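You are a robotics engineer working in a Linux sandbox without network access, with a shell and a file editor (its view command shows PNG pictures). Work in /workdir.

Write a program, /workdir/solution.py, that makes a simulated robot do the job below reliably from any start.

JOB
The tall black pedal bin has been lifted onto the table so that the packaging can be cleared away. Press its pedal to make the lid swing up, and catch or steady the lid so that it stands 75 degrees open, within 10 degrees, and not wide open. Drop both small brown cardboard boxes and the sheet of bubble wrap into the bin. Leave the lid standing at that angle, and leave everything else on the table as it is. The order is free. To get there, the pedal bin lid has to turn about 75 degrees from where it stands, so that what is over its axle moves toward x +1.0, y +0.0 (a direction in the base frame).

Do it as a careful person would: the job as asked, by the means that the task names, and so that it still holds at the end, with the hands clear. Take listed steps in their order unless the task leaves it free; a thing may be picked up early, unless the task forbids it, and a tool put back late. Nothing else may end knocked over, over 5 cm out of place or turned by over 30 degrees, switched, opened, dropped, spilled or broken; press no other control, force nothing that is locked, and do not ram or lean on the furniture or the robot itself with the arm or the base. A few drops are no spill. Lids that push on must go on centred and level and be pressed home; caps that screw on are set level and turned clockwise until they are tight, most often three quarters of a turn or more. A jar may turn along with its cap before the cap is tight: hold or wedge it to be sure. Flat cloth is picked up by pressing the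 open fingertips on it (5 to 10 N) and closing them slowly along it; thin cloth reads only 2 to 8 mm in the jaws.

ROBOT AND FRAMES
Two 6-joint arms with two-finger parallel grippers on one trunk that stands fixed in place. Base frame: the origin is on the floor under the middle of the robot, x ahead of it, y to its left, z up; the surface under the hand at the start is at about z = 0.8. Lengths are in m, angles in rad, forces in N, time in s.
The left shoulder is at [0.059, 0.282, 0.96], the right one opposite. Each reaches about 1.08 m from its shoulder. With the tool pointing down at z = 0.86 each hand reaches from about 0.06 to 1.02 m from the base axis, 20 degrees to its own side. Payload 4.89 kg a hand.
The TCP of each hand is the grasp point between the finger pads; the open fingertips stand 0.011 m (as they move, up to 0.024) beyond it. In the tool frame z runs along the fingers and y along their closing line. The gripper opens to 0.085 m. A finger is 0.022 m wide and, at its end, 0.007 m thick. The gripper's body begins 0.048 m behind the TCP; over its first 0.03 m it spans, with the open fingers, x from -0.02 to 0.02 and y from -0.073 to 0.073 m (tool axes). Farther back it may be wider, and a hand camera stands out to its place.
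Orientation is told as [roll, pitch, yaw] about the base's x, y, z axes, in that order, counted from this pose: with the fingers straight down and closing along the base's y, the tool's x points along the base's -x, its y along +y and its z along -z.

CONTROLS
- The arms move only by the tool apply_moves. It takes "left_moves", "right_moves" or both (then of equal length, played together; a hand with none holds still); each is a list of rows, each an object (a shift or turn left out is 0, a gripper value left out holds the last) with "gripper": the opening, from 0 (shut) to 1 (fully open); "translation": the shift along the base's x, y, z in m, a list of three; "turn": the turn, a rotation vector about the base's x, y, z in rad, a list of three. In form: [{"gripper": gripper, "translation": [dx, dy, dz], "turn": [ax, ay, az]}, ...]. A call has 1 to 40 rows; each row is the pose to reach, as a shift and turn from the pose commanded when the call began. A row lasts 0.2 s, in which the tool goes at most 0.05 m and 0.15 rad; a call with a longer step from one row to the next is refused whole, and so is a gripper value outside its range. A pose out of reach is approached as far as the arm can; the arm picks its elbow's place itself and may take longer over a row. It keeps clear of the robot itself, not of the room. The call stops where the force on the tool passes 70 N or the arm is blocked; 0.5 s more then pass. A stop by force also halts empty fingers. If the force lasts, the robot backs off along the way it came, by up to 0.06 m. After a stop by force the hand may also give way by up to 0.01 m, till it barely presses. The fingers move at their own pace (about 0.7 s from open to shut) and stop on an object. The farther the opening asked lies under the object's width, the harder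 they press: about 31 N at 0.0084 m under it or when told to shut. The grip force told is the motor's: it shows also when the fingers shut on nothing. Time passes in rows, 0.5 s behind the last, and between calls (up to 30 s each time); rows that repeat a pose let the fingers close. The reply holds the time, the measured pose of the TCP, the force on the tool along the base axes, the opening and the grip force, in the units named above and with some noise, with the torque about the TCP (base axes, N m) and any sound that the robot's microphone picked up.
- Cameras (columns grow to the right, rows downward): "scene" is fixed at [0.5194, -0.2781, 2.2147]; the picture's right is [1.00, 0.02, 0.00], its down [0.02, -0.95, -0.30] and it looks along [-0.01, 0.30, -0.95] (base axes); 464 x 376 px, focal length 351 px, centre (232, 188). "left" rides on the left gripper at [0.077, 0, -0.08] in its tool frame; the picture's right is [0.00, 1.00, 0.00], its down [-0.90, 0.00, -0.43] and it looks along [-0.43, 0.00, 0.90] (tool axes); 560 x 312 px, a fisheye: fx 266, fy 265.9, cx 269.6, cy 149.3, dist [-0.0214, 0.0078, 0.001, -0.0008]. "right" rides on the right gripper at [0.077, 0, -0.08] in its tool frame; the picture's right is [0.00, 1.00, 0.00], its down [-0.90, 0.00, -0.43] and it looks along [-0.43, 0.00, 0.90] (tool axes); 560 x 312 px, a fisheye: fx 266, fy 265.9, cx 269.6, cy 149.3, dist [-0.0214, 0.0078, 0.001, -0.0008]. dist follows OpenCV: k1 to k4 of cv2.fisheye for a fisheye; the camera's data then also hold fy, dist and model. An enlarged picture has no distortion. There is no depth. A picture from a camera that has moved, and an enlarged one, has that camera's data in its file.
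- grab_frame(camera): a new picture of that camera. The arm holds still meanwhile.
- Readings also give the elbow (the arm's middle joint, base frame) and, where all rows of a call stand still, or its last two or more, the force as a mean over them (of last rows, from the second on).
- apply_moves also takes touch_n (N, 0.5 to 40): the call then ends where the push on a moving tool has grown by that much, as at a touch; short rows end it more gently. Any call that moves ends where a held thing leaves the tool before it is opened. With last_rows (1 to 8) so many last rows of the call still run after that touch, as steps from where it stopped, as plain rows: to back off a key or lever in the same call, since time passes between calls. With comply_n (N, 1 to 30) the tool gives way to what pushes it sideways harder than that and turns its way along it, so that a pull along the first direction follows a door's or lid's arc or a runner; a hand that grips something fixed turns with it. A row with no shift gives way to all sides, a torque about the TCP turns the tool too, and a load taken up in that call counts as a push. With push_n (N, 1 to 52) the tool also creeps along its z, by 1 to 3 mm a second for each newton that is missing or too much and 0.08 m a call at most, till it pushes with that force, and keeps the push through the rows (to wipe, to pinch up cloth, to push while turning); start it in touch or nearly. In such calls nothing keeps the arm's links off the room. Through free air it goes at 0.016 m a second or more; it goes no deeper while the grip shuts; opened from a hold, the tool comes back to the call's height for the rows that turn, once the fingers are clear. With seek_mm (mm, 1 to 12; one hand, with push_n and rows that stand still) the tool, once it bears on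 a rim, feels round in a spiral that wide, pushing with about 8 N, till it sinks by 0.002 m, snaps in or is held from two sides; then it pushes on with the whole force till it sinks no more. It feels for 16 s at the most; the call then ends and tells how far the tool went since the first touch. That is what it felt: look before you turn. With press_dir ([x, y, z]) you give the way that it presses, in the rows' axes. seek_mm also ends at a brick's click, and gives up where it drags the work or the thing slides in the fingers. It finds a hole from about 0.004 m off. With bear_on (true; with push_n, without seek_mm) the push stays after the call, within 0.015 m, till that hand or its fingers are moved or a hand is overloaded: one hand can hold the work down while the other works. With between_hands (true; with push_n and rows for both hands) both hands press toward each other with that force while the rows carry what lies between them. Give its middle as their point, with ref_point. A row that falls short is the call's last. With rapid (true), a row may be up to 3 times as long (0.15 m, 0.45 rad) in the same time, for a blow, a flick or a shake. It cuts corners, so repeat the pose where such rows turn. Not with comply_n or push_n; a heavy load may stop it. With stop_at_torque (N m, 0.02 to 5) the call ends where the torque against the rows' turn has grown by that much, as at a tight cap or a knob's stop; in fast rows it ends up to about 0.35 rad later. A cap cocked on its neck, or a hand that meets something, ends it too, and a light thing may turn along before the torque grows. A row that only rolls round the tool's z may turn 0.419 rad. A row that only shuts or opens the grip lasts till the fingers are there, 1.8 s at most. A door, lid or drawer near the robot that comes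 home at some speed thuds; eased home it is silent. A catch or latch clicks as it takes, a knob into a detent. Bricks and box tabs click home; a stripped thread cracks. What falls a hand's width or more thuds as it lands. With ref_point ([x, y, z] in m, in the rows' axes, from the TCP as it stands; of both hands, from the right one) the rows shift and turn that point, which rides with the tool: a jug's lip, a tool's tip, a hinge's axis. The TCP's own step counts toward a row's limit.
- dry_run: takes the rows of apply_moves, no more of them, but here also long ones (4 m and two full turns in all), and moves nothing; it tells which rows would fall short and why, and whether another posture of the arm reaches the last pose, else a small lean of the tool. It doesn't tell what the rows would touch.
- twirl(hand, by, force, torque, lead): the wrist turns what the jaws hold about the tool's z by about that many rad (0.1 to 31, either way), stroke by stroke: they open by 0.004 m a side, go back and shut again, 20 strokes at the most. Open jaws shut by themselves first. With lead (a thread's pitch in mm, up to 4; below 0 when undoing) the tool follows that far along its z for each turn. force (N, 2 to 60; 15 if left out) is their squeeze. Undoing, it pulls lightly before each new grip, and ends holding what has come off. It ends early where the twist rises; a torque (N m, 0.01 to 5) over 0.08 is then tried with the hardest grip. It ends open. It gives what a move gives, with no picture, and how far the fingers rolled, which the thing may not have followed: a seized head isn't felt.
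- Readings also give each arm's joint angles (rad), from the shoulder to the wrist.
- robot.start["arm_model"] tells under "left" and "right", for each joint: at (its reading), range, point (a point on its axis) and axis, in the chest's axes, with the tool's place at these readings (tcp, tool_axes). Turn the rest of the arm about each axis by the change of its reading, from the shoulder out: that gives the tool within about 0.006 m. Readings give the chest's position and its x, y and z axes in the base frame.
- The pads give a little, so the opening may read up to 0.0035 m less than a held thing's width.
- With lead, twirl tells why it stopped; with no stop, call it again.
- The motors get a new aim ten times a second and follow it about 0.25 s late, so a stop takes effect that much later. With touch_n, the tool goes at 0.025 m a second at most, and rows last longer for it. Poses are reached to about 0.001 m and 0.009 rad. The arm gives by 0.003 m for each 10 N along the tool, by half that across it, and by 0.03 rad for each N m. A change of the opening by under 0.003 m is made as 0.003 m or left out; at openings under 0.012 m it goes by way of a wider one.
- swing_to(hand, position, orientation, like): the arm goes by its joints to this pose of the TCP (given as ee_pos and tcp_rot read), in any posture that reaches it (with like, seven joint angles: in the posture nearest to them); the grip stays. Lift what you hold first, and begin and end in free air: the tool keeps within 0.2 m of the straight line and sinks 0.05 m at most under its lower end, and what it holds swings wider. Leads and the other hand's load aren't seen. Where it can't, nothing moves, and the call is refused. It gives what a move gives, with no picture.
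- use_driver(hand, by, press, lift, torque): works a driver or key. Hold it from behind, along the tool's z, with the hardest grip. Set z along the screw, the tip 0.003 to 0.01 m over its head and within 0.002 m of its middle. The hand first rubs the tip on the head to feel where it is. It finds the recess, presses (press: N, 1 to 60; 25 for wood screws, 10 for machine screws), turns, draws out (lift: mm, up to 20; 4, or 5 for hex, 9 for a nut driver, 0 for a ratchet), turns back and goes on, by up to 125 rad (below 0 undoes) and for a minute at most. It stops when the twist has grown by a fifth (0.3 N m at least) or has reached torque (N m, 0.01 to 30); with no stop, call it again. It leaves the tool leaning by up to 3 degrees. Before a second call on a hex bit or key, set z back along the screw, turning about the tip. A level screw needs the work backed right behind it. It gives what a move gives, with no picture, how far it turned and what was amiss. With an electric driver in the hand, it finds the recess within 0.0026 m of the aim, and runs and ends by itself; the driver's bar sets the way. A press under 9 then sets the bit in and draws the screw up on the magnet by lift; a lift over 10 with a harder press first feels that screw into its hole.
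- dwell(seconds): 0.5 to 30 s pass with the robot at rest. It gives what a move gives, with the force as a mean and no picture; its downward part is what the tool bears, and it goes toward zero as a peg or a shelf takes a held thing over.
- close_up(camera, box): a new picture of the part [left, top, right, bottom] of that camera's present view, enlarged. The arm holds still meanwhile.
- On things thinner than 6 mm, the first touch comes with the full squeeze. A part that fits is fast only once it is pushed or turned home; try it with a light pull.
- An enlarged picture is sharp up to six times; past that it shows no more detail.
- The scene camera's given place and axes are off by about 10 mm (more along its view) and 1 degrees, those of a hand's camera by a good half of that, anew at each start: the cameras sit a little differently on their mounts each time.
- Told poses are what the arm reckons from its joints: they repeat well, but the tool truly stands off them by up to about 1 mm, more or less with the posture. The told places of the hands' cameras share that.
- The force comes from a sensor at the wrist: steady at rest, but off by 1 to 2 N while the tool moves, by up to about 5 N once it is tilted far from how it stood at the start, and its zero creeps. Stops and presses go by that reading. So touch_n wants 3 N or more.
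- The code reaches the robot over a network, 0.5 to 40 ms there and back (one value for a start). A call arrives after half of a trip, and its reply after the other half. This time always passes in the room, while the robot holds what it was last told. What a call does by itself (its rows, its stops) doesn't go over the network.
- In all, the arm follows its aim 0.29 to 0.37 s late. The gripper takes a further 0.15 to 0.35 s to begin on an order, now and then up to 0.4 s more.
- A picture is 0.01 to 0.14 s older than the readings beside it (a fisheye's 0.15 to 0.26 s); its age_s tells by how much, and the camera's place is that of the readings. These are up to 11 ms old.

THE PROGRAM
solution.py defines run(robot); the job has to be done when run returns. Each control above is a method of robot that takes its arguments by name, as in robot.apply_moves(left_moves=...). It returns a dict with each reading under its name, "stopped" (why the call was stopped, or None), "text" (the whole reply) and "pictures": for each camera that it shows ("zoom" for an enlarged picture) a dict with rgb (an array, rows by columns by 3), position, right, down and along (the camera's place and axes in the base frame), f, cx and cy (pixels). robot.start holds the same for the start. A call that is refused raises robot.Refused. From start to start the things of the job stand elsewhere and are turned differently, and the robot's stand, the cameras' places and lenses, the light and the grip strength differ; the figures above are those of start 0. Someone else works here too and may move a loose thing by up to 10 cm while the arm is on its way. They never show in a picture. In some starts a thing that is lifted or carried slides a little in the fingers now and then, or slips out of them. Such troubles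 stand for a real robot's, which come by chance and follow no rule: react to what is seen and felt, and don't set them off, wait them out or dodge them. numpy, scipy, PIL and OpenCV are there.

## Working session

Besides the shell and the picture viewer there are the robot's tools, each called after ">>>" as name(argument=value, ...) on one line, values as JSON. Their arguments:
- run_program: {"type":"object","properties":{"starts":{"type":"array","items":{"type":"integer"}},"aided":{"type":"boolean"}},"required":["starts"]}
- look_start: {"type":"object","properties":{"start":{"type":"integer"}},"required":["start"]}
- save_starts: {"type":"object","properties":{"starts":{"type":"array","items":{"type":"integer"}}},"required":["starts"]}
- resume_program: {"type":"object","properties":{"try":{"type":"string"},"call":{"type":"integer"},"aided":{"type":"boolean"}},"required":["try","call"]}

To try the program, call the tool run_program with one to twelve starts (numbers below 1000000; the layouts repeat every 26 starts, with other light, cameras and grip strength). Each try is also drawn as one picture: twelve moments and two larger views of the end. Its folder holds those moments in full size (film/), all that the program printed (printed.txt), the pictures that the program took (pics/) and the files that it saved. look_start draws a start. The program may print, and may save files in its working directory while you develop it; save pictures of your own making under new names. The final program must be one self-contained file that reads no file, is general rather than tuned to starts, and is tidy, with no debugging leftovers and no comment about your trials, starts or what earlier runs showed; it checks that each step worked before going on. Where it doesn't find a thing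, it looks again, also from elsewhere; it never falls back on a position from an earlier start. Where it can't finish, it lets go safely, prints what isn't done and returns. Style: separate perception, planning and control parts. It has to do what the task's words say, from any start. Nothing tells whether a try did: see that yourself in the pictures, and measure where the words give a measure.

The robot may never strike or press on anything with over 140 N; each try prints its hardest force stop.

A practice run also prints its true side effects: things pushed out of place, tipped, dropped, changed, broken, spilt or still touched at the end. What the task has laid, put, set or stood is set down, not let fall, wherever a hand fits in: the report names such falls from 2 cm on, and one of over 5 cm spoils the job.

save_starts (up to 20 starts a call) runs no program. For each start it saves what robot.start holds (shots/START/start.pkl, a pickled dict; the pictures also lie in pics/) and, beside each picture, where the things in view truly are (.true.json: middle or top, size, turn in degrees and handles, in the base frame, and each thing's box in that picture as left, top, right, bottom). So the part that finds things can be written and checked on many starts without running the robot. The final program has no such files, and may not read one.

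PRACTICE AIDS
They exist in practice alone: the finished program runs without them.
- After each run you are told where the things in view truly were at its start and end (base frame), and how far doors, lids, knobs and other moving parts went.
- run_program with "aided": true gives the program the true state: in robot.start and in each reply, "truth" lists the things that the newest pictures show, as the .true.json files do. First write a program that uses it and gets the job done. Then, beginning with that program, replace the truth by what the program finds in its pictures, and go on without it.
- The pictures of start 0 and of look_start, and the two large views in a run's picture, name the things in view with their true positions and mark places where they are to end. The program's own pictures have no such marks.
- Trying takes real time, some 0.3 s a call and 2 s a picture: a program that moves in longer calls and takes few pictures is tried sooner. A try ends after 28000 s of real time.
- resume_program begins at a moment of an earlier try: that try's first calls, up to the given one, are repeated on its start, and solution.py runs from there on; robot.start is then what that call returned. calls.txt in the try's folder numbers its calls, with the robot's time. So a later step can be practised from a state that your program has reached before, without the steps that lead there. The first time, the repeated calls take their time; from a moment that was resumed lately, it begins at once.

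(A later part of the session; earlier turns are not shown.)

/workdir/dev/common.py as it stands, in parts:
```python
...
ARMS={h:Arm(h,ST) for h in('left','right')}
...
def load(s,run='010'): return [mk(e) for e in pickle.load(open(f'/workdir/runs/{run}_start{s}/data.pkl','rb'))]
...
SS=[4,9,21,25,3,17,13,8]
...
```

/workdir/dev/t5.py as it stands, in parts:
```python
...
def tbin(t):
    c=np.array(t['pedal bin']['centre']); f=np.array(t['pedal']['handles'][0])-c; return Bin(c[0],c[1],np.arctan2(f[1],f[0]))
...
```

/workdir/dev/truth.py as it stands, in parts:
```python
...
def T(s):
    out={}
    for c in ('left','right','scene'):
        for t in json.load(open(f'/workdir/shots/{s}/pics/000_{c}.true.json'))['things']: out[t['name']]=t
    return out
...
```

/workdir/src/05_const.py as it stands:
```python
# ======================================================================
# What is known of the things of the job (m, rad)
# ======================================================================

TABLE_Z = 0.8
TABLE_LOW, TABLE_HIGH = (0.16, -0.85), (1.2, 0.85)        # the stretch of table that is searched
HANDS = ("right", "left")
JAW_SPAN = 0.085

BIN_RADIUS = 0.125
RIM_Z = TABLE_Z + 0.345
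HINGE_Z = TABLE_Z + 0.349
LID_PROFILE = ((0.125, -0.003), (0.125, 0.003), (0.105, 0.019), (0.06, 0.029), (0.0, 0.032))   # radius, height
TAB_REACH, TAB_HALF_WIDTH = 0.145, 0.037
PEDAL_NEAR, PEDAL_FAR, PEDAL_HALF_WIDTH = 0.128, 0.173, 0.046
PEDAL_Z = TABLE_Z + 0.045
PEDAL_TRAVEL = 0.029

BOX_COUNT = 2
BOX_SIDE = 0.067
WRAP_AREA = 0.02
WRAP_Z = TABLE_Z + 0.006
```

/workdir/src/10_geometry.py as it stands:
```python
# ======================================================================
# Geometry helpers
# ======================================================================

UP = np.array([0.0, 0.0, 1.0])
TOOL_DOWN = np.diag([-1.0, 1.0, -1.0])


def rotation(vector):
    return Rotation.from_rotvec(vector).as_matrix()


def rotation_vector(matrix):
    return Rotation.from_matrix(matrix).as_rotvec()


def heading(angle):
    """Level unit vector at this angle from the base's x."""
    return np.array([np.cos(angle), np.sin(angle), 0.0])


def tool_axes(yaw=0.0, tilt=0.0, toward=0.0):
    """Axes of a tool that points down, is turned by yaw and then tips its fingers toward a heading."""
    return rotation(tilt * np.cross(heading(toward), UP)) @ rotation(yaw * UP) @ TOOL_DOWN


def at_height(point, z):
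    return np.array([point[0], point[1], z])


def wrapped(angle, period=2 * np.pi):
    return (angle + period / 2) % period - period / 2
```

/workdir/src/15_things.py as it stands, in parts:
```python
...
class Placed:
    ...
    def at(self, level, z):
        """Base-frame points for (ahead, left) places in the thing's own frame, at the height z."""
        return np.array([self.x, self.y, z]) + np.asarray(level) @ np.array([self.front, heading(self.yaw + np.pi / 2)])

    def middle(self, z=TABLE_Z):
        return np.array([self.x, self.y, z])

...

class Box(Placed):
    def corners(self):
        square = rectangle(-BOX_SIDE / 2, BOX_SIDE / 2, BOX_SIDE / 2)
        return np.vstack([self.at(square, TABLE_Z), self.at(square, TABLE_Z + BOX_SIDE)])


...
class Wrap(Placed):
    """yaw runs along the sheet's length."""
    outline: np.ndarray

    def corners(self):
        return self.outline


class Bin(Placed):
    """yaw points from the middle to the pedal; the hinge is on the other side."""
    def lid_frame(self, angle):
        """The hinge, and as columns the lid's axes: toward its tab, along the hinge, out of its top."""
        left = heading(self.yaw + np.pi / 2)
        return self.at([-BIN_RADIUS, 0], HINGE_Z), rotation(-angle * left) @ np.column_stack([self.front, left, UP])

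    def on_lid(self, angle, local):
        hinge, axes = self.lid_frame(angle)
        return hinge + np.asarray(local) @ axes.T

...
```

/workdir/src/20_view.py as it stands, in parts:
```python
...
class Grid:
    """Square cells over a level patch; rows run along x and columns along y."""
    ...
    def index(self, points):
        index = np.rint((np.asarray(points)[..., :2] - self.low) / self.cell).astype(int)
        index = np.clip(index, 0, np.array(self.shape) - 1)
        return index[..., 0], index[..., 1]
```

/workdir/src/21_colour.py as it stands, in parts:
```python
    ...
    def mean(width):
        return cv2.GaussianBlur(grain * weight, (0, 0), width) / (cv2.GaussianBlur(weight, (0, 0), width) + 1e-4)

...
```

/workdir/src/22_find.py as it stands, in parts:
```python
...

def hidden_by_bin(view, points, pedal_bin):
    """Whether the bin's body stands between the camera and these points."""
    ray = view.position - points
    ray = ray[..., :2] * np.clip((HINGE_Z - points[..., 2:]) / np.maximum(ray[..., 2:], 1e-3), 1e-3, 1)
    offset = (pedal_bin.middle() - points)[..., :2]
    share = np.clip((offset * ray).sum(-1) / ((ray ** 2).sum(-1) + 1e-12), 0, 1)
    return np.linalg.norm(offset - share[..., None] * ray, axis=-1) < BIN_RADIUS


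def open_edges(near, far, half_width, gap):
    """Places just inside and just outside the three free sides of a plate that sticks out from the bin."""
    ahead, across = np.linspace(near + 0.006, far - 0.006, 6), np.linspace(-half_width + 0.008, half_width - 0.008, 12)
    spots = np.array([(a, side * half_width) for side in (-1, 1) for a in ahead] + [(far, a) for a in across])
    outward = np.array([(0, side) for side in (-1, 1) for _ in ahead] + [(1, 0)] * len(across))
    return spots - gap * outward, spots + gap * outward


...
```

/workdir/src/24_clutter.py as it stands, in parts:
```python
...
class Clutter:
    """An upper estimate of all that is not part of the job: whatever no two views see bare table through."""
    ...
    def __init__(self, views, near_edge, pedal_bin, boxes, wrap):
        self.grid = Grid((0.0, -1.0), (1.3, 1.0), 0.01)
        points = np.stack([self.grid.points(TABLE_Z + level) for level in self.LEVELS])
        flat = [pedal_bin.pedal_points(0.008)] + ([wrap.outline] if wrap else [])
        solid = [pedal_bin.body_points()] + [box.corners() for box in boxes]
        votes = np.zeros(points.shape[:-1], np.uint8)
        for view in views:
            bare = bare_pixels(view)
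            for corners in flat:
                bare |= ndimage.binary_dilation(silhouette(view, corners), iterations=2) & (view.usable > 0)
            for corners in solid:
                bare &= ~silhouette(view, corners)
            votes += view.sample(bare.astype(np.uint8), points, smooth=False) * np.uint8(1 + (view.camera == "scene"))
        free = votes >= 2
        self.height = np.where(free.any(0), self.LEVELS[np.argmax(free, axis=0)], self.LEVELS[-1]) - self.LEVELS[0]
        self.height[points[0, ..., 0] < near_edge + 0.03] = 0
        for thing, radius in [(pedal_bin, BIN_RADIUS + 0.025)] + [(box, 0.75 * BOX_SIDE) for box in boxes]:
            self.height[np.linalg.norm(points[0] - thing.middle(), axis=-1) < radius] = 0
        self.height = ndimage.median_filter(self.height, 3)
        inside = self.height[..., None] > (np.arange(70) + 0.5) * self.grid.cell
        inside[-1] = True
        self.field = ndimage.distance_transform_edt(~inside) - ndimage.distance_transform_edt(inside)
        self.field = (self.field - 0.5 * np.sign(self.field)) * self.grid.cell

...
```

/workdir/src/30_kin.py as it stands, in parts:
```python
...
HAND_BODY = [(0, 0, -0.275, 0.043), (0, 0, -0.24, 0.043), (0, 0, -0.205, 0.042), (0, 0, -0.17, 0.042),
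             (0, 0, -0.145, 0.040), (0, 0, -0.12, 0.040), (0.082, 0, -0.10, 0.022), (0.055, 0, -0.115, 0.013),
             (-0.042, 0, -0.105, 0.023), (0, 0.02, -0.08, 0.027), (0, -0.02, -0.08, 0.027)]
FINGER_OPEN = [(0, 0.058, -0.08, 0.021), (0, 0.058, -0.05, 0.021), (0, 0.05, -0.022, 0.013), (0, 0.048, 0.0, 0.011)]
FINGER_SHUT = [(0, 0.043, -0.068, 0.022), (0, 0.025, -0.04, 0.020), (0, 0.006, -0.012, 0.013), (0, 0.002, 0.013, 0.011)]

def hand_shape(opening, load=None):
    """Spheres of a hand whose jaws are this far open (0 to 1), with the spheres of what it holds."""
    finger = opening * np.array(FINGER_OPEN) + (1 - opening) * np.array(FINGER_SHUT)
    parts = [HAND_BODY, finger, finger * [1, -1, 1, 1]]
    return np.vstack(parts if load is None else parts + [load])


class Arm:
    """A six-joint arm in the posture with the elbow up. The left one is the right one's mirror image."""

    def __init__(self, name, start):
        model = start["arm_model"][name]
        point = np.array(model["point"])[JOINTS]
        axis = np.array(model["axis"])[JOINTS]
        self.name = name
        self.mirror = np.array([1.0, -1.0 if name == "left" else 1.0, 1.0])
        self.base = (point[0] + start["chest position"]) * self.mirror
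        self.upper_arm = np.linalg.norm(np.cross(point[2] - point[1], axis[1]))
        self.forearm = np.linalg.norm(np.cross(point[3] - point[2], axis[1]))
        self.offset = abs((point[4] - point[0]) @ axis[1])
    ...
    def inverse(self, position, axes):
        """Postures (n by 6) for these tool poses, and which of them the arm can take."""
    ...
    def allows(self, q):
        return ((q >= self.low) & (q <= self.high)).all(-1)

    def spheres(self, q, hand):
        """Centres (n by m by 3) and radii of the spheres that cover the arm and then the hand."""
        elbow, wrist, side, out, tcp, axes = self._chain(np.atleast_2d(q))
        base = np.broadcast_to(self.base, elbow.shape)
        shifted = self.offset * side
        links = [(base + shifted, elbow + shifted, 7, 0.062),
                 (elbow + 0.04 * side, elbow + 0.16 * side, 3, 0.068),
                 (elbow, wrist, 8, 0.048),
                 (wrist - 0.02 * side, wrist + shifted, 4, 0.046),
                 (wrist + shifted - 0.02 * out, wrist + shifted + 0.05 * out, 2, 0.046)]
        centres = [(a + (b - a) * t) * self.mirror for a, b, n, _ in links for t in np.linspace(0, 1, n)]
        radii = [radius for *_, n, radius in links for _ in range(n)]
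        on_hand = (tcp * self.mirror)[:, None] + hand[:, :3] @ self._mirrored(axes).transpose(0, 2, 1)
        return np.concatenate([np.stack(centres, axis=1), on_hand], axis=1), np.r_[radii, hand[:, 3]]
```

View /workdir/dev/v.png

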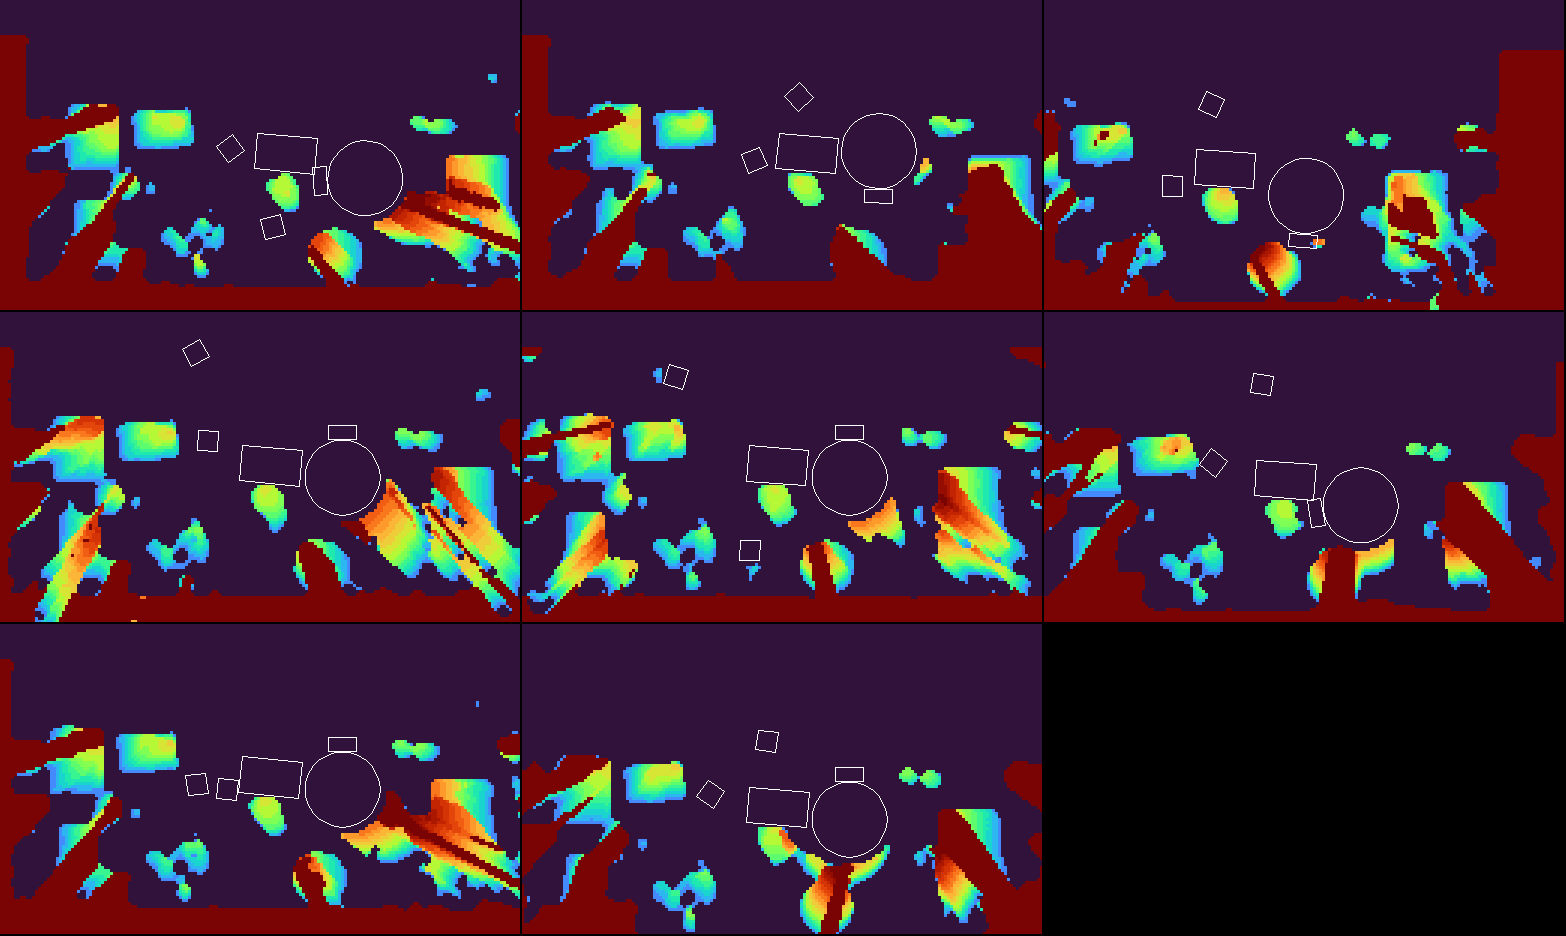

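```bash
cd /workdir && python3 - <<'EOF'
s=open('/workdir/src/30_kin.py').read()
s=s.replace('''def hand_shape(opening, load=None):
    """Spheres of a hand whose jaws are this far open (0 to 1), with the spheres of what it holds."""
    finger = opening * np.array(FINGER_OPEN) + (1 - opening) * np.array(FINGER_SHUT)
    parts = [HAND_BODY, finger, finger * [1, -1, 1, 1]]
    return np.vstack(parts if load is None else parts + [load])
''','''def hand_shape(opening, load=()):
    """Spheres of a hand whose jaws are this far open (0 to 1), with the spheres of what it holds."""
    finger = opening * np.array(FINGER_OPEN) + (1 - opening) * np.array(FINGER_SHUT)
    return np.vstack([HAND_BODY, finger, finger * [1, -1, 1, 1], *load])


def fingertip_reach(axes, direction):
    """How far the shut fingers stand out from the TCP in a direction, for these tool axes."""
    x, y, z = np.moveaxis(direction @ axes, -1, 0)
    return 0.011 * np.abs(x) + 0.007 * np.abs(y) + 0.024 * z
''')
s=s.replace('''        links = [(base + shifted, elbow + shifted, 7, 0.062),''','''        links = [(base, base, 1, 0.075),
                 (base + shifted, elbow + shifted, 7, 0.062),''')
s=s.replace('''    """A six-joint arm in the posture with the elbow up. The left one is the right one's mirror image."""
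''','''    """A six-joint arm in the posture with the elbow up. The left one is the right one's mirror image."""

    SHOULDER_SPHERES, LONG_LINK_SPHERES, LINK_SPHERES = 3, 19, 25       # counted from the shoulder out
''')
open('/workdir/src/30_kin.py','w').write(s)
s=open('/workdir/src/15_things.py').read()
s=s.replace('''class Box(Placed):
''','''class Box(Placed):
    name = "box"
    IN_HAND = [(0, 0, 0.004, 0.052), (0, 0, 0.016, 0.048)]          # spheres in the tool frame

''')
s=s.replace('''    outline: np.ndarray

''','''    outline: np.ndarray

    name = "bubble wrap"
    IN_HAND = [(x, 0, 0.01, 0.03) for x in (-0.04, 0.04)] + [(x, y, 0.06, 0.035) for x in (-0.035, 0.035) for y in (-0.015, 0.015)]

''')
open('/workdir/src/15_things.py','w').write(s)
s=open('/workdir/src/24_clutter.py').read()
s=s.replace("self.height = ndimage.median_filter(self.height, 3)","self.height = ndimage.maximum_filter(ndimage.median_filter(self.height, 3), 3)")
open('/workdir/src/24_clutter.py','w').write(s)
EOF
cat > src/32_space.py <<'EOF'
# ======================================================================
# Planning: free space and routes
# ======================================================================

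CRUISE_Z = TABLE_Z + 0.10         # on the way nothing sinks below this, which is above cups and boxes


def outside_by(beyond):
    """Signed distance to a solid, from how far points lie beyond each pair of its faces."""
    return np.linalg.norm(np.maximum(beyond, 0), axis=-1) + np.minimum(beyond.max(-1), 0)


def block(centre, axes, half):
    return lambda points: outside_by(np.abs((points - centre) @ axes) - half)


def tube(centre, axes, inner, outer, half_height):
    def distance(points):
        local = (points - centre) @ axes
        radius = np.hypot(local[..., 0], local[..., 1])
        return outside_by(np.stack([np.maximum(radius - outer, inner - radius), np.abs(local[..., 2]) - half_height], -1))
    return distance


def drum(centre, axes, radius, half_height):
    return tube(centre, axes, -1.0, radius, half_height)


def balls(centres, radii):
    def distance(points):
        squared = (points ** 2).sum(-1, keepdims=True) - 2 * points @ centres.T + (centres ** 2).sum(-1)
        return (np.sqrt(np.maximum(squared, 0)) - radii).min(-1)
    return distance


def floor_at(z):
    return lambda points: points[..., 2] - z


MAST = drum(np.array([0.02, 0.0, 1.3]), np.eye(3), 0.06, 1.0)


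def bin_solids(pedal_bin):
    """The bin as a tube whose upper end a hand may dip into."""
    half = (RIM_Z - TABLE_Z) / 2
    return [tube(pedal_bin.middle(TABLE_Z + half), np.eye(3), BIN_INNER_RADIUS, BIN_RADIUS + 0.002, half),
            drum(pedal_bin.middle(TABLE_Z + half - 0.16), np.eye(3), BIN_RADIUS, half)]


def lid_solids(pedal_bin, angle):
    _, axes = pedal_bin.lid_frame(angle)
    return [drum(pedal_bin.on_lid(angle, [BIN_RADIUS, 0, 0.014]), axes, BIN_RADIUS, 0.015),
            block(pedal_bin.on_lid(angle, [BIN_RADIUS + TAB_REACH - 0.02, 0, 0.002]), axes, [0.02, TAB_HALF_WIDTH, 0.003])]


def pedal_solid(pedal_bin):
    half = np.array([(PEDAL_FAR - PEDAL_NEAR) / 2, PEDAL_HALF_WIDTH, (PEDAL_Z - TABLE_Z) / 2])
    return block(pedal_bin.at([PEDAL_NEAR + half[0], 0], TABLE_Z + half[2]), rotation(pedal_bin.yaw * UP), half)


def box_solid(box):
    return block(box.middle(TABLE_Z + BOX_SIDE / 2), rotation(box.yaw * UP), BOX_SIDE / 2)


class Space:
    """The room that one arm has. Solids must not be touched; clutter, being known less well, is only shunned."""

    def __init__(self, arm, shape, solids, clutter):
        self.arm, self.shape, self.solids, self.clutter = arm, shape, solids, clutter
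        counts = [arm.LINK_SPHERES - arm.SHOULDER_SPHERES, len(HAND_BODY), len(shape) - len(HAND_BODY)]
        self.margin = np.repeat([0.015, 0.01, 0.003], counts)
        self.comfort = np.repeat([0.08, 0.05, 0.03], counts)

    def measure(self, q):
        """Per posture: by how much each sphere keeps its margin, and how crowded the arm is."""
        centres, radii = self.arm.spheres(q, self.shape)
        moving, long_links = np.s_[self.arm.SHOULDER_SPHERES:], np.s_[:self.arm.LONG_LINK_SPHERES]
        points = centres[:, moving]
        distance = np.min([solid(points) for solid in self.solids], axis=0)
        hand = np.s_[3 - len(self.shape):]
        own = np.linalg.norm(points[:, hand, None] - centres[:, None, long_links], axis=-1) - radii[long_links]
        distance[:, hand] = np.minimum(distance[:, hand], own.min(-1) - 0.01)
        gap = distance - radii[moving]
        crowding = np.clip(1 - gap / self.comfort, 0, 2) ** 2
        if self.clutter:
            loose = self.clutter.distance(points) - radii[moving]
            crowding += np.clip(1 - loose / (0.75 * self.comfort), 0, 2) ** 2
        return gap - self.margin, crowding.sum(1)


def curves(start, controls, goal, count):
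    """Postures along Bezier curves (n by count by 6) with three inner control postures each."""
    t = np.linspace(0, 1, count)[:, None]
    weights = np.array([1, 4, 6, 4, 1]) * t ** np.arange(5) * (1 - t) ** np.arange(4, -1, -1)
    return weights[:, :1] * start + weights[:, 1:4] @ controls + weights[:, 4:] * goal


def find_route(space, start, goal, random):
    """A smooth, free and roomy joint path, by resampling around the best curves so far. None if there is none."""
    ends, end_crowding = space.measure(np.array([start, goal]))
    slack = np.minimum(ends.min(0) - 0.002, 0)
    low, high = np.minimum(space.arm.low, start - 0.01), np.maximum(space.arm.high, start + 0.01)
    weight = np.array([1.0, 1.0, 0.8, 0.5, 0.5, 0.25])

    def rate(controls, count):
        q = curves(start, controls, goal, count)
        spare, crowding = space.measure(q.reshape(-1, 6))
        intrusion = np.maximum(slack - spare, 0).sum(1).reshape(-1, count)
        intrusion += 0.1 * (np.maximum(low - q, 0) + np.maximum(q - high, 0)).sum(-1)
        steps = np.linalg.norm(np.diff(q, axis=1) * weight, axis=-1)
        crowding = crowding.reshape(-1, count)
        cost = (steps * (1 + crowding[:, 1:] + crowding[:, :-1])).sum(1) + 300 * intrusion.mean(1) + 10 * intrusion.any(1)
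        return cost, ~intrusion.any(1), crowding.max(1)

    straight = start + (goal - start) * np.array([[0.25], [0.5], [0.75]])
    _, free, crowding = rate(straight[None], 100)
    if free[0] and crowding[0] < end_crowding.max() + 0.1:
        return curves(start, straight, goal, 200)
    for width in (0.4, 0.8, 1.2):
        elite, spread = straight[None], width
        for _ in range(7):
            noise = 0.7 * random.normal(size=(70, 1, 6)) + 0.7 * random.normal(size=(70, 3, 6))
            controls = np.vstack([elite, elite[random.integers(len(elite), size=70)] + spread * noise])
            elite = controls[np.argsort(rate(controls, 26)[0])[:5]]
            spread *= 0.65
        cost, free, _ = rate(elite, 150)
        if free.any():
            return curves(start, elite[np.argmin(cost + 1e6 * ~free)], goal, 200)
    return None
EOF
cat > src/34_plan.py <<'EOF'
# ======================================================================
# Planning: where and how the hands work
# ======================================================================

@dataclass
class World:
    """What is known of the table at present."""
    pedal_bin: Bin = None
    lid_angle: float = 0.0
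    boxes: tuple = ()
    wrap: Wrap = None
    clutter: Clutter = None

    def solids(self, floor=TABLE_Z, lid_angles=None, pedal=True, without=None):
        found = [floor_at(floor), MAST] + [box_solid(box) for box in self.boxes if box is not without]
        if self.pedal_bin:
            found += bin_solids(self.pedal_bin) + [pedal_solid(self.pedal_bin)] * pedal
            for angle in [self.lid_angle] if lid_angles is None else lid_angles:
                found += lid_solids(self.pedal_bin, angle)
        return found


@dataclass
class Stroke:
    """A short move with fixed tool axes through points; the first one is in free air."""
    hand: str
    axes: np.ndarray
    points: np.ndarray
    postures: np.ndarray
    cost: float


def cheapest(strokes):
    return min(filter(None, strokes), key=lambda stroke: stroke.cost, default=None)


def other_hand(hand):
    return HANDS[1 - HANDS.index(hand)]


def combinations_of(*values):
    """One array for each list of values, which together run through all combinations."""
    return [grid.ravel() for grid in np.meshgrid(*values)]


def around(count):
    return np.arange(count) * 2 * np.pi / count


class Planner:
    """Chooses strokes among many candidates by reach and room. It reads the arms' state but moves nothing."""

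    def __init__(self, body, world):
        self.body, self.world = body, world
        self.random = np.random.default_rng(0)

    def space(self, hand, shape, solids, other=None):
        """other: spheres of the other arm, if it is not where it is now."""
        other = other or self.body.spheres(other_hand(hand))
        return Space(self.body.arms[hand], shape, solids + [balls(other[0], other[1] + 0.015)], self.world.clutter)

    def route(self, hand, goal, load=()):
        shape = hand_shape(self.body.opening(hand), load)
        space = self.space(hand, shape, self.world.solids(CRUISE_Z))
        return find_route(space, self.body.posture(hand), goal, self.random)

    def choose(self, hand, axes, points, spaces, cost, keep_posture=0.05):
        """The best candidate whose points (one array and one space for each stage) are all in reach and free."""
        arm = self.body.arms[hand]
        postures, reached = map(np.array, zip(*(arm.inverse(stage, axes) for stage in points)))
        left = np.flatnonzero(reached.all(0) & (np.ptp(postures, axis=0).max(-1) < 1.2))
        cost = cost + keep_posture * np.abs(postures[0] - self.body.posture(hand)).sum(1)
        cost += (np.clip(1 - np.minimum(postures - arm.low, arm.high - postures) / 0.25, 0, 1) ** 2).sum(-1).max(0)
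        for stage, space in zip(postures[::-1], spaces[::-1]):
            left = left[np.argsort(cost[left])[:2500]]
            if not len(left):
                return None
            spare, crowding = space.measure(stage[left])
            cost[left] += crowding / len(spaces)
            left = left[(spare > 0).all(1)]
        if not len(left):
            return None
        best = left[np.argmin(cost[left])]
        return Stroke(hand, axes[best], np.array([stage[best] for stage in points]), postures[:, best], cost[best])

    def station(self, hand, position, yaw):
        """A free pose with the tool down, at or near a place given for the right hand."""
        dx, dy, dz = combinations_of([0, -0.06, -0.12], [0, -0.06, 0.06], [0, 0.08])
        shift = np.column_stack([dx, dy, dz])
        mirror = self.body.arms[hand].mirror
        axes = np.tile(tool_axes(yaw * mirror[1]), (len(shift), 1, 1))
        space = self.space(hand, hand_shape(1.0), self.world.solids(CRUISE_Z))
        return self.choose(hand, axes, [(position + shift) * mirror], [space], 10 * np.linalg.norm(shift, axis=1), 0)

    def viewpoint(self, hand, target):
        """A pose from which the hand's camera looks down on a point of the table."""
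        distance, slant, side, yaw = combinations_of([0.36, 0.46], np.radians([5, 20, 35]), around(10), around(8))
        camera = target + distance[:, None] * (np.sin(slant)[:, None] * heading(side) + np.cos(slant)[:, None] * UP)
        axes = tool_axes(yaw, slant, side + np.pi) @ rotation([0, 0.6 * CAMERA_PITCH, 0])
        cost = slant + 100.0 * hidden_by_bin(camera, target, self.world.pedal_bin, 0.04)
        space = self.space(hand, hand_shape(1.0), self.world.solids(CRUISE_Z + 0.08))
        stroke = self.choose(hand, axes, [camera - axes @ CAMERA_IN_TOOL], [space], cost)
        return stroke if stroke and stroke.cost < 100 else None

    def press(self, hand):
        """Shut fingers down onto the pedal: above it, just short of it, and with the pedal right down."""
        pedal_bin = self.world.pedal_bin
        tilt, toward, yaw, aside = combinations_of(np.radians([12, 22, 32, 42]), around(16), around(8), [-0.02, 0, 0.02])
        axes = tool_axes(yaw, tilt, toward)
        tip = pedal_bin.at(np.column_stack([np.full(len(aside), PEDAL_SPOT), aside]), PEDAL_Z)
        touch = tip - 0.024 * axes[..., 2]
        touch[:, 2] = PEDAL_Z + fingertip_reach(axes, -UP)
        points = [touch + 0.11 * UP, touch + 0.008 * UP, touch - PEDAL_TRAVEL * UP]
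        swing = self.world.solids(lid_angles=np.radians([0, 20, 40, 60, 85]), pedal=False)
        spaces = [self.space(hand, hand_shape(0.0), swing)] * 3
        return self.choose(hand, axes, points, spaces, 2 * tilt ** 2 + 15 * np.abs(aside))

    def steady(self, hand, begin, end, other=None):
        """Shut fingers against the lid's underside, or its top if it is to come back, from one angle to another."""
        pedal_bin, push = self.world.pedal_bin, np.sign(end - begin)
        _, lid_axes = pedal_bin.lid_frame(end)
        spots = np.array([(0.21, 0), (0.19, 0.06), (0.19, -0.06), (0.14, 0.08), (0.14, -0.08)])
        slant, toward, roll, spot = combinations_of(np.radians([20, 38, 52, 64]), around(14), around(8), range(len(spots)))
        axes = lid_axes @ np.diag([1, -push, -push]) @ tool_axes(roll, slant, toward)
        surface = -0.001 if push > 0 else 0.026
        depth = surface - push * (fingertip_reach(axes, push * lid_axes[:, 2]) - 0.024 * np.cos(slant))
        local = np.column_stack([spots[spot], depth])
        angles = [begin - push * 0.22, begin - push * 0.1, begin, end]
        points = [pedal_bin.on_lid(angle, local) - 0.024 * axes[..., 2] for angle in angles]
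        lids = [begin, begin, begin + push * 0.06, end + push * 0.06]
        spaces = [self.space(hand, hand_shape(0.0), self.world.solids(CRUISE_Z, [lid]), other) for lid in lids]
        return self.choose(hand, axes, points, spaces, slant ** 2 + 4 * (0.21 - local[:, 0]))

    def press_and_steady(self):
        """The best pair of strokes for the two hands, or None."""
        pairs = []
        for hand in HANDS:
            press = self.press(hand)
            if press:
                centres, radii = self.body.arms[hand].spheres(press.postures[-1], hand_shape(0.0))
                steady = self.steady(other_hand(hand), LID_BY_PEDAL, LID_GOAL, (centres[0], radii))
                pairs += [(press, steady)] if steady else []
        return min(pairs, key=lambda pair: pair[0].cost + pair[1].cost, default=None)

    def grasp(self, hand, thing, keep_posture=0.05):
        """Open fingers down to a thing: well above it, just above it, and at it."""
        if isinstance(thing, Box):
            turn, tilt, lean = combinations_of(around(4), np.radians(np.arange(-40, 41, 8)), np.radians([-7, 0, 7]))
            grip = np.tile(thing.middle(BOX_GRIP_Z), (len(turn), 1))
            cost, backs = 2 * tilt ** 2 + 60 * lean ** 2, (0.16, 0.065, 0)
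        else:
            turn, tilt, along, across = combinations_of(around(24), np.radians([-16, -8, 0, 8, 16]),
                                                        np.linspace(-0.03, 0.03, 5), np.linspace(-0.024, 0.024, 5))
            grip, lean = thing.at(np.column_stack([along, across]), WRAP_Z + 0.022), np.zeros(len(turn))
            cost = 10 * tilt ** 2 + 4 * np.abs(np.cos(turn)) + 800 * along ** 2 + 800 * across ** 2
            backs = (0.19, 0.075, 0)
        axes = tool_axes(thing.yaw + turn) @ rotation(np.column_stack([lean, tilt, 0 * tilt]))
        solids = self.world.solids(TABLE_Z - 0.03, without=thing)
        spaces = [self.space(hand, hand_shape(1.0, load), solids) for load in (thing.IN_HAND, (), ())]
        return self.choose(hand, axes, [grip - back * axes[..., 2] for back in backs], spaces, cost, keep_posture)

    def drop(self, hand, thing):
        """A held thing from above the bin into its mouth; the springy wrap as deep as it will go."""
        pedal_bin, springy = self.world.pedal_bin, isinstance(thing, Wrap)
        heights = np.arange(-0.05, 0.051, 0.0125) if springy else [0.02, 0.045, 0.07]
        tilt, toward, flip, height, short = combinations_of(np.radians(np.arange(0, 81, 8)), around(20), around(2),
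                                                            heights, [0, 0.02, 0.04])
        axes = tool_axes(toward + flip, tilt, toward)
        aim = pedal_bin.at([0.008, 0], RIM_Z) + height[:, None] * UP - short[:, None] * heading(toward)
        release = aim - (0.04 if springy else 0.0) * axes[..., 2]
        above = release + np.maximum(0.11 - height, 0.03)[:, None] * UP
        cost = 0.6 * tilt + (25 if springy else 5) * (height - heights[0]) + 700 * short ** 2
        solids = self.world.solids(CRUISE_Z)
        spaces = [self.space(hand, hand_shape(1.0, thing.IN_HAND), solids)] * 3
        return self.choose(hand, axes, [above, (above + release) / 2, release], spaces, cost)

    def pick(self, thing):
        """The grasp of the hand that can best both take the thing and drop it, or None."""
        pairs = [(self.grasp(hand, thing), self.drop(hand, thing)) for hand in HANDS]
        return min(filter(all, pairs), key=lambda pair: pair[0].cost + pair[1].cost, default=[None])[0]
EOF
python3 - <<'EOF'
s=open('/workdir/src/10_geometry.py').read()
s=s.replace('''    return np.array([np.cos(angle), np.sin(angle), 0.0])''','''    return np.stack([np.cos(angle), np.sin(angle), np.zeros_like(angle, float)], axis=-1)''')
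s=s.replace('''    return rotation(tilt * np.cross(heading(toward), UP)) @ rotation(yaw * UP) @ TOOL_DOWN''','''    tipping = np.expand_dims(tilt, -1) * np.cross(heading(toward), UP)
    return rotation(tipping) @ rotation(np.expand_dims(yaw, -1) * UP) @ TOOL_DOWN''')
open('/workdir/src/10_geometry.py','w').write(s)
s=open('/workdir/src/22_find.py').read()
a=s.index('def hidden_by_bin'); b=s.index('def open_edges')
s=s[:a]+'''def hidden_by_bin(camera, points, pedal_bin, margin=0.0):
    """Whether the bin's body stands between a camera's place and these points."""
    ray = camera - points
    ray = ray[..., :2] * np.clip((HINGE_Z - points[..., 2:]) / np.maximum(ray[..., 2:], 1e-3), 1e-3, 1)
    offset = (pedal_bin.middle() - points)[..., :2]
    share = np.clip((offset * ray).sum(-1) / ((ray ** 2).sum(-1) + 1e-12), 0, 1)
    return np.linalg.norm(offset - share[..., None] * ray, axis=-1) < BIN_RADIUS + margin


'''+s[b:]
s=s.replace('hidden_by_bin(view,','hidden_by_bin(view.position,')
open('/workdir/src/22_find.py','w').write(s)
s=open('/workdir/src/05_const.py').read()
s=s.replace('JAW_SPAN = 0.085\n','JAW_SPAN = 0.085\nCAMERA_IN_TOOL = np.array([0.077, 0.0, -0.08])\nCAMERA_PITCH = 0.445                                       # it looks this far in toward the fingers\n')
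s=s.replace('BIN_RADIUS = 0.125\n','BIN_RADIUS, BIN_INNER_RADIUS = 0.125, 0.115\n')
s=s.replace('PEDAL_TRAVEL = 0.029\n','''PEDAL_TRAVEL = 0.029
PEDAL_SPOT = 0.155                                         # where to press, from the bin's middle

# The pedal alone leaves the lid short of where the hinge's friction holds it. That hold is surest near
# the lid's balance, so the lid is set in the upper part of the 65 to 85 degrees that the job allows.
LID_BY_PEDAL = np.radians(68.2)
LID_GOAL = np.radians(81.3)
''')
s=s.replace('BOX_SIDE = 0.067\n','BOX_SIDE = 0.067\nBOX_GRIP_Z = TABLE_Z + 0.036\n')
open('/workdir/src/05_const.py','w').write(s)
s=open('/workdir/src/34_plan.py').read()
s=s.replace("self.world.pedal_bin, 0.04)","self.world.pedal_bin, 0.02)")
open('/workdir/src/34_plan.py','w').write(s)
EOF
cat > dev/t12.py <<'EOF'
exec(open('/workdir/dev/t5.py').read().split('ims=[]')[0])
from truth import T
class FB:
    arms=ARMS
    def __init__(s):
        s.q={h:ARMS[h].inverse(np.array([0.3,-0.42,1.2])*ARMS[h].mirror,tool_axes(0.5*ARMS[h].mirror[1]))[0][0] for h in HANDS}; s.o={h:1.0 for h in HANDS}
    def posture(s,h): return s.q[h]
    def opening(s,h): return s.o[h]
    def spheres(s,h):
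        c,r=ARMS[h].spheres(s.q[h],hand_shape(s.o[h])); return c[0],r
CL=pickle.load(open('/workdir/dev/clutter.pkl','rb'))
def d(k):
    if k is None: return 'NONE'
    z=k.axes[:,2]; return '%s tilt%2.0f az%4.0f z%.3f c%.1f'%(k.hand[0],np.degrees(np.arccos(-z[2])),np.degrees(np.arctan2(z[1],z[0])),k.points[-1][2],k.cost)
def world(s):
    t=dict(T(s))
    if s in SS: t.update(load(s)[-1].truth)
    if 'pedal' in t: b=tbin(t)
    else: b=Bin(*t['pedal bin']['centre'][:2],np.radians(t['pedal bin']['yaw']-90))
    W=World(b); W.boxes=[Box(*t[n]['centre'][:2],np.radians(t[n]['yaw'])) for n in('tamper box','basket box') if n in t]
    W.wrap=Wrap(*t['bubble wrap']['centre'][:2],np.pi/2,np.array(t['bubble wrap']['corners']))
    if s in CL:
        C=Clutter.__new__(Clutter); C.grid=Grid((0.0, -1.0), (1.3, 1.0), 0.01); C.height,C.field=CL[s]; W.clutter=C
    return W
if __name__=='__main__':
  for s in (map(int,sys.argv[1:]) if sys.argv[1:] else range(26)):
    W=world(s); B=FB(); P=Planner(B,W); t0=time.process_time()
    pr=P.press_and_steady(); t1=time.process_time()
    print(s,'press',d(pr and pr[0]),'| steady',d(pr and pr[1]),'%.1fs'%(t1-t0))
    W.lid_angle=LID_GOAL; o=[]
    for th in W.boxes+[W.wrap]:
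        g=P.pick(th); o.append(d(g)+' > '+d(g and P.drop(g.hand,th)))
    print('    ',' | '.join(o),'%.1fs'%(time.process_time()-t1))
EOF
python3 dev/t12.py 0 3 4 8 9 13 17 21 23 24
```

```text
0 press l tilt32 az   0 z0.843 c1.0 | steady r tilt86 az  16 z1.338 c0.8 0.5s
     r tilt 0 az   0 z0.836 c0.2 > r tilt40 az  36 z1.165 c0.9 | l tilt 0 az   0 z0.836 c0.2 > l tilt 0 az   0 z1.165 c0.2 | r tilt 0 az   0 z0.828 c0.3 > r tilt40 az  54 z1.138 c1.3 2.5s
3 press l tilt32 az   0 z0.843 c1.0 | steady r tilt86 az  16 z1.338 c0.9 0.5s
     r tilt16 az  -1 z0.836 c0.4 > r tilt32 az  54 z1.165 c0.7 | r tilt 8 az-107 z0.836 c0.3 > r tilt32 az  54 z1.165 c0.7 | r tilt 8 az  -0 z0.828 c0.6 > r tilt32 az  54 z1.129 c1.1 2.7s
4 press r tilt32 az  45 z0.843 c1.8 | steady l tilt47 az  93 z1.352 c1.6 0.2s
     r tilt16 az  15 z0.836 c0.9 > r tilt64 az  54 z1.215 c1.5 | l tilt 0 az   0 z0.836 c0.2 > l tilt32 az   0 z1.165 c0.7 | l tilt16 az  -0 z0.828 c1.3 > l tilt24 az   0 z1.132 c0.9 2.0s
8 press l tilt32 az   0 z0.843 c1.0 | steady r tilt86 az  16 z1.338 c0.8 0.4s
     l tilt 8 az -35 z0.836 c0.4 > l tilt 8 az -36 z1.165 c0.3 | l tiltnan az   0 z0.836 c0.2 > l tilt 8 az -36 z1.165 c0.3 | r tilt 8 az  -0 z0.828 c0.6 > r tilt48 az  54 z1.147 c1.8 2.4s
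9 press NONE | steady NONE 0.1s
     r tilt 0 az   0 z0.836 c0.2 > r tilt56 az  90 z1.165 c1.2 | l tilt16 az -46 z0.836 c0.4 > l tilt40 az-126 z1.165 c0.8 | r tilt 0 az   0 z0.828 c0.5 > r tilt56 az  90 z1.155 c2.2 1.8s
13 press l tilt32 az   0 z0.843 c1.0 | steady r tilt94 az  20 z1.334 c1.0 0.5s
     l tilt 8 az -84 z0.836 c0.3 > l tilt 0 az   0 z1.165 c0.1 | l tilt 8 az  84 z0.836 c0.7 > l tilt 0 az   0 z1.165 c0.1 | r tilt 8 az  -0 z0.828 c0.6 > r tilt40 az  54 z1.138 c1.3 3.3s
17 press r tilt42 az  22 z0.841 c2.5 | steady l tilt43 az  65 z1.353 c2.1 0.2s
     r tilt24 az -38 z0.836 c1.1 > r tilt48 az  54 z1.190 c1.0 | r tilt 0 az   0 z0.836 c0.1 > r tilt48 az  54 z1.190 c1.0 | r tilt 8 az  -0 z0.828 c0.6 > r tilt40 az  36 z1.138 c1.4 1.9s
21 press NONE | steady NONE 0.1s
     r tilt 8 az -91 z0.836 c0.2 > r tilt48 az  90 z1.215 c1.1 | r tilt 0 az   0 z0.836 c0.1 > r tilt48 az  90 z1.215 c1.1 | r tilt 8 az  -0 z0.828 c0.5 > r tilt48 az  90 z1.147 c2.0 1.9s
23 press r tilt32 az  90 z0.843 c1.0 | steady l tilt47 az  93 z1.371 c1.5 0.4s
     r tilt 0 az   0 z0.836 c0.2 > r tilt48 az  72 z1.190 c1.0 | r tilt 0 az   0 z0.836 c0.2 > r tilt48 az  72 z1.190 c1.0 | r tilt 0 az   0 z0.828 c0.5 > r tilt40 az  54 z1.138 c1.6 2.0s
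24 press l tilt32 az   0 z0.843 c1.0 | steady r tilt86 az  16 z1.338 c0.8 0.4s
     l tilt 0 az   0 z0.836 c0.2 > l tilt 0 az   0 z1.165 c0.2 | l tilt 8 az -51 z0.836 c0.2 > l tilt 0 az   0 z1.165 c0.2 | r tilt 0 az   0 z0.828 c0.3 > r tilt48 az  54 z1.147 c1.8 3.0s/workdir/dev/t12.py:14: RuntimeWarning: invalid value encountered in arccos
  z=k.axes[:,2]; return '%s tilt%2.0f az%4.0f z%.3f c%.1f'%(k.hand[0],np.degrees(np.arccos(-z[2])),np.degrees(np.arctan2(z[1],z[0])),k.points[-1][2],k.cost)
```

```bash
cd /workdir && cat > dev/t13.py <<'EOF'
src=open('/workdir/dev/t12.py').read().split("if __name__")[0]; exec(src)
for s in (9,21):
    W=world(s); B=FB(); P=Planner(B,W); print(s,W.pedal_bin)
    for h in HANDS:
        print(h,d(P.press(h)),'|',d(P.steady(h,LID_BY_PEDAL,LID_GOAL)))
        # dense search
        tilt, toward, yaw, aside = combinations_of(np.radians(np.arange(0,81,8)), around(36), around(12), [-0.035,-0.02, 0, 0.02,0.035])
        axes=tool_axes(yaw,tilt,toward); b=W.pedal_bin
        tip=b.at(np.column_stack([np.full(len(aside),0.158),aside]),PEDAL_Z); touch=tip-0.024*axes[...,2]; touch[:,2]=PEDAL_Z+fingertip_reach(axes,-UP)
        for nm,pt in (('bottom',touch-PEDAL_TRAVEL*UP),('top',touch+0.11*UP)):
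            q,ok=ARMS[h].inverse(pt,axes); i=np.flatnonzero(ok)
            sp=P.space(h,hand_shape(0.0),W.solids(lid_angles=np.radians([0,40,85]),pedal=False)); spare,cr=sp.measure(q[i]); m=spare.min(1)
            o=np.argsort(cr+100*(m<0)-100*np.minimum(m,0))[:3]
            print('  ',nm,ok.sum(),(m>0).sum(),[(round(np.degrees(tilt[i[k]])),round(np.degrees(toward[i[k]])),float(aside[i[k]]),round(float(m[k]),3),int(spare[k].argmin()),round(float(cr[k]),1)) for k in o])
EOF
python3 dev/t13.py; python3 -c "
import pickle
d=pickle.load(open('/workdir/shots/0/start.pkl','rb')); print(d['arm_model']['right']['range'], d['arm_model']['right']['point'])"
```

```text
9 Bin(x=np.float64(0.632), y=np.float64(0.318), yaw=np.float64(-0.006535854645931149))
right NONE | NONE
   bottom 2895 41 [(40, 90, -0.035, 0.004, 30, 8.1), (40, 90, -0.035, 0.006, 30, 10.0), (48, 90, -0.035, 0.009, 30, 12.0)]
   top 2755 137 [(56, 90, -0.035, 0.017, 34, 0.5), (64, 100, -0.035, 0.023, 36, 0.7), (48, 90, -0.035, 0.014, 30, 0.8)]
left NONE | l tilt82 az-118 z1.289 c3.3
   bottom 17667 3 [(56, 280, 0.035, 0.004, 7, 17.2), (48, 270, 0.035, 0.0, 7, 19.6), (56, 280, 0.035, 0.005, 30, 20.1)]
   top 16692 167 [(24, 240, 0.035, 0.001, 20, 7.0), (24, 240, 0.035, 0.002, 20, 7.1), (24, 240, 0.035, 0.001, 20, 7.4)]
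21 Bin(x=np.float64(0.781), y=np.float64(0.002), yaw=np.float64(-0.0717719329358197))
right NONE | NONE
   bottom 6206 62 [(48, 80, -0.035, 0.003, 30, 33.4), (64, 90, -0.035, 0.011, 28, 33.8), (48, 90, -0.035, 0.008, 33, 34.4)]
   top 5375 85 [(56, 70, -0.035, 0.001, 30, 20.9), (56, 80, -0.035, 0.002, 33, 21.7), (56, 80, -0.035, 0.012, 30, 21.8)]
left NONE | NONE
   bottom 5824 22 [(48, 270, 0.035, 0.009, 30, 47.1), (48, 270, 0.035, 0.003, 30, 48.6), (56, 270, 0.035, 0.005, 28, 50.8)]
   top 5099 24 [(56, 270, 0.02, 0.004, 38, 43.6), (56, 270, 0.035, 0.012, 38, 44.2), (56, 270, 0.035, 0.002, 37, 44.7)]
[[-2.96706, 2.96706], [-1.65806, 1.95477], [0.0, 0.0], [0.03491, 2.86234], [-1.15192, 4.76475], [-2.96706, 2.96706], [-3.05433, 3.05433]] [[0.06, -0.42, 0.0], [0.0587, -0.282, 0.0], [0.0587, -0.282, 0.0], [0.032, -0.4133, 0.4241], [0.4142, -0.4096, 0.5112], [0.4129, -0.2826, 0.5112], [0.5129, -0.2818, 0.4112]]
```

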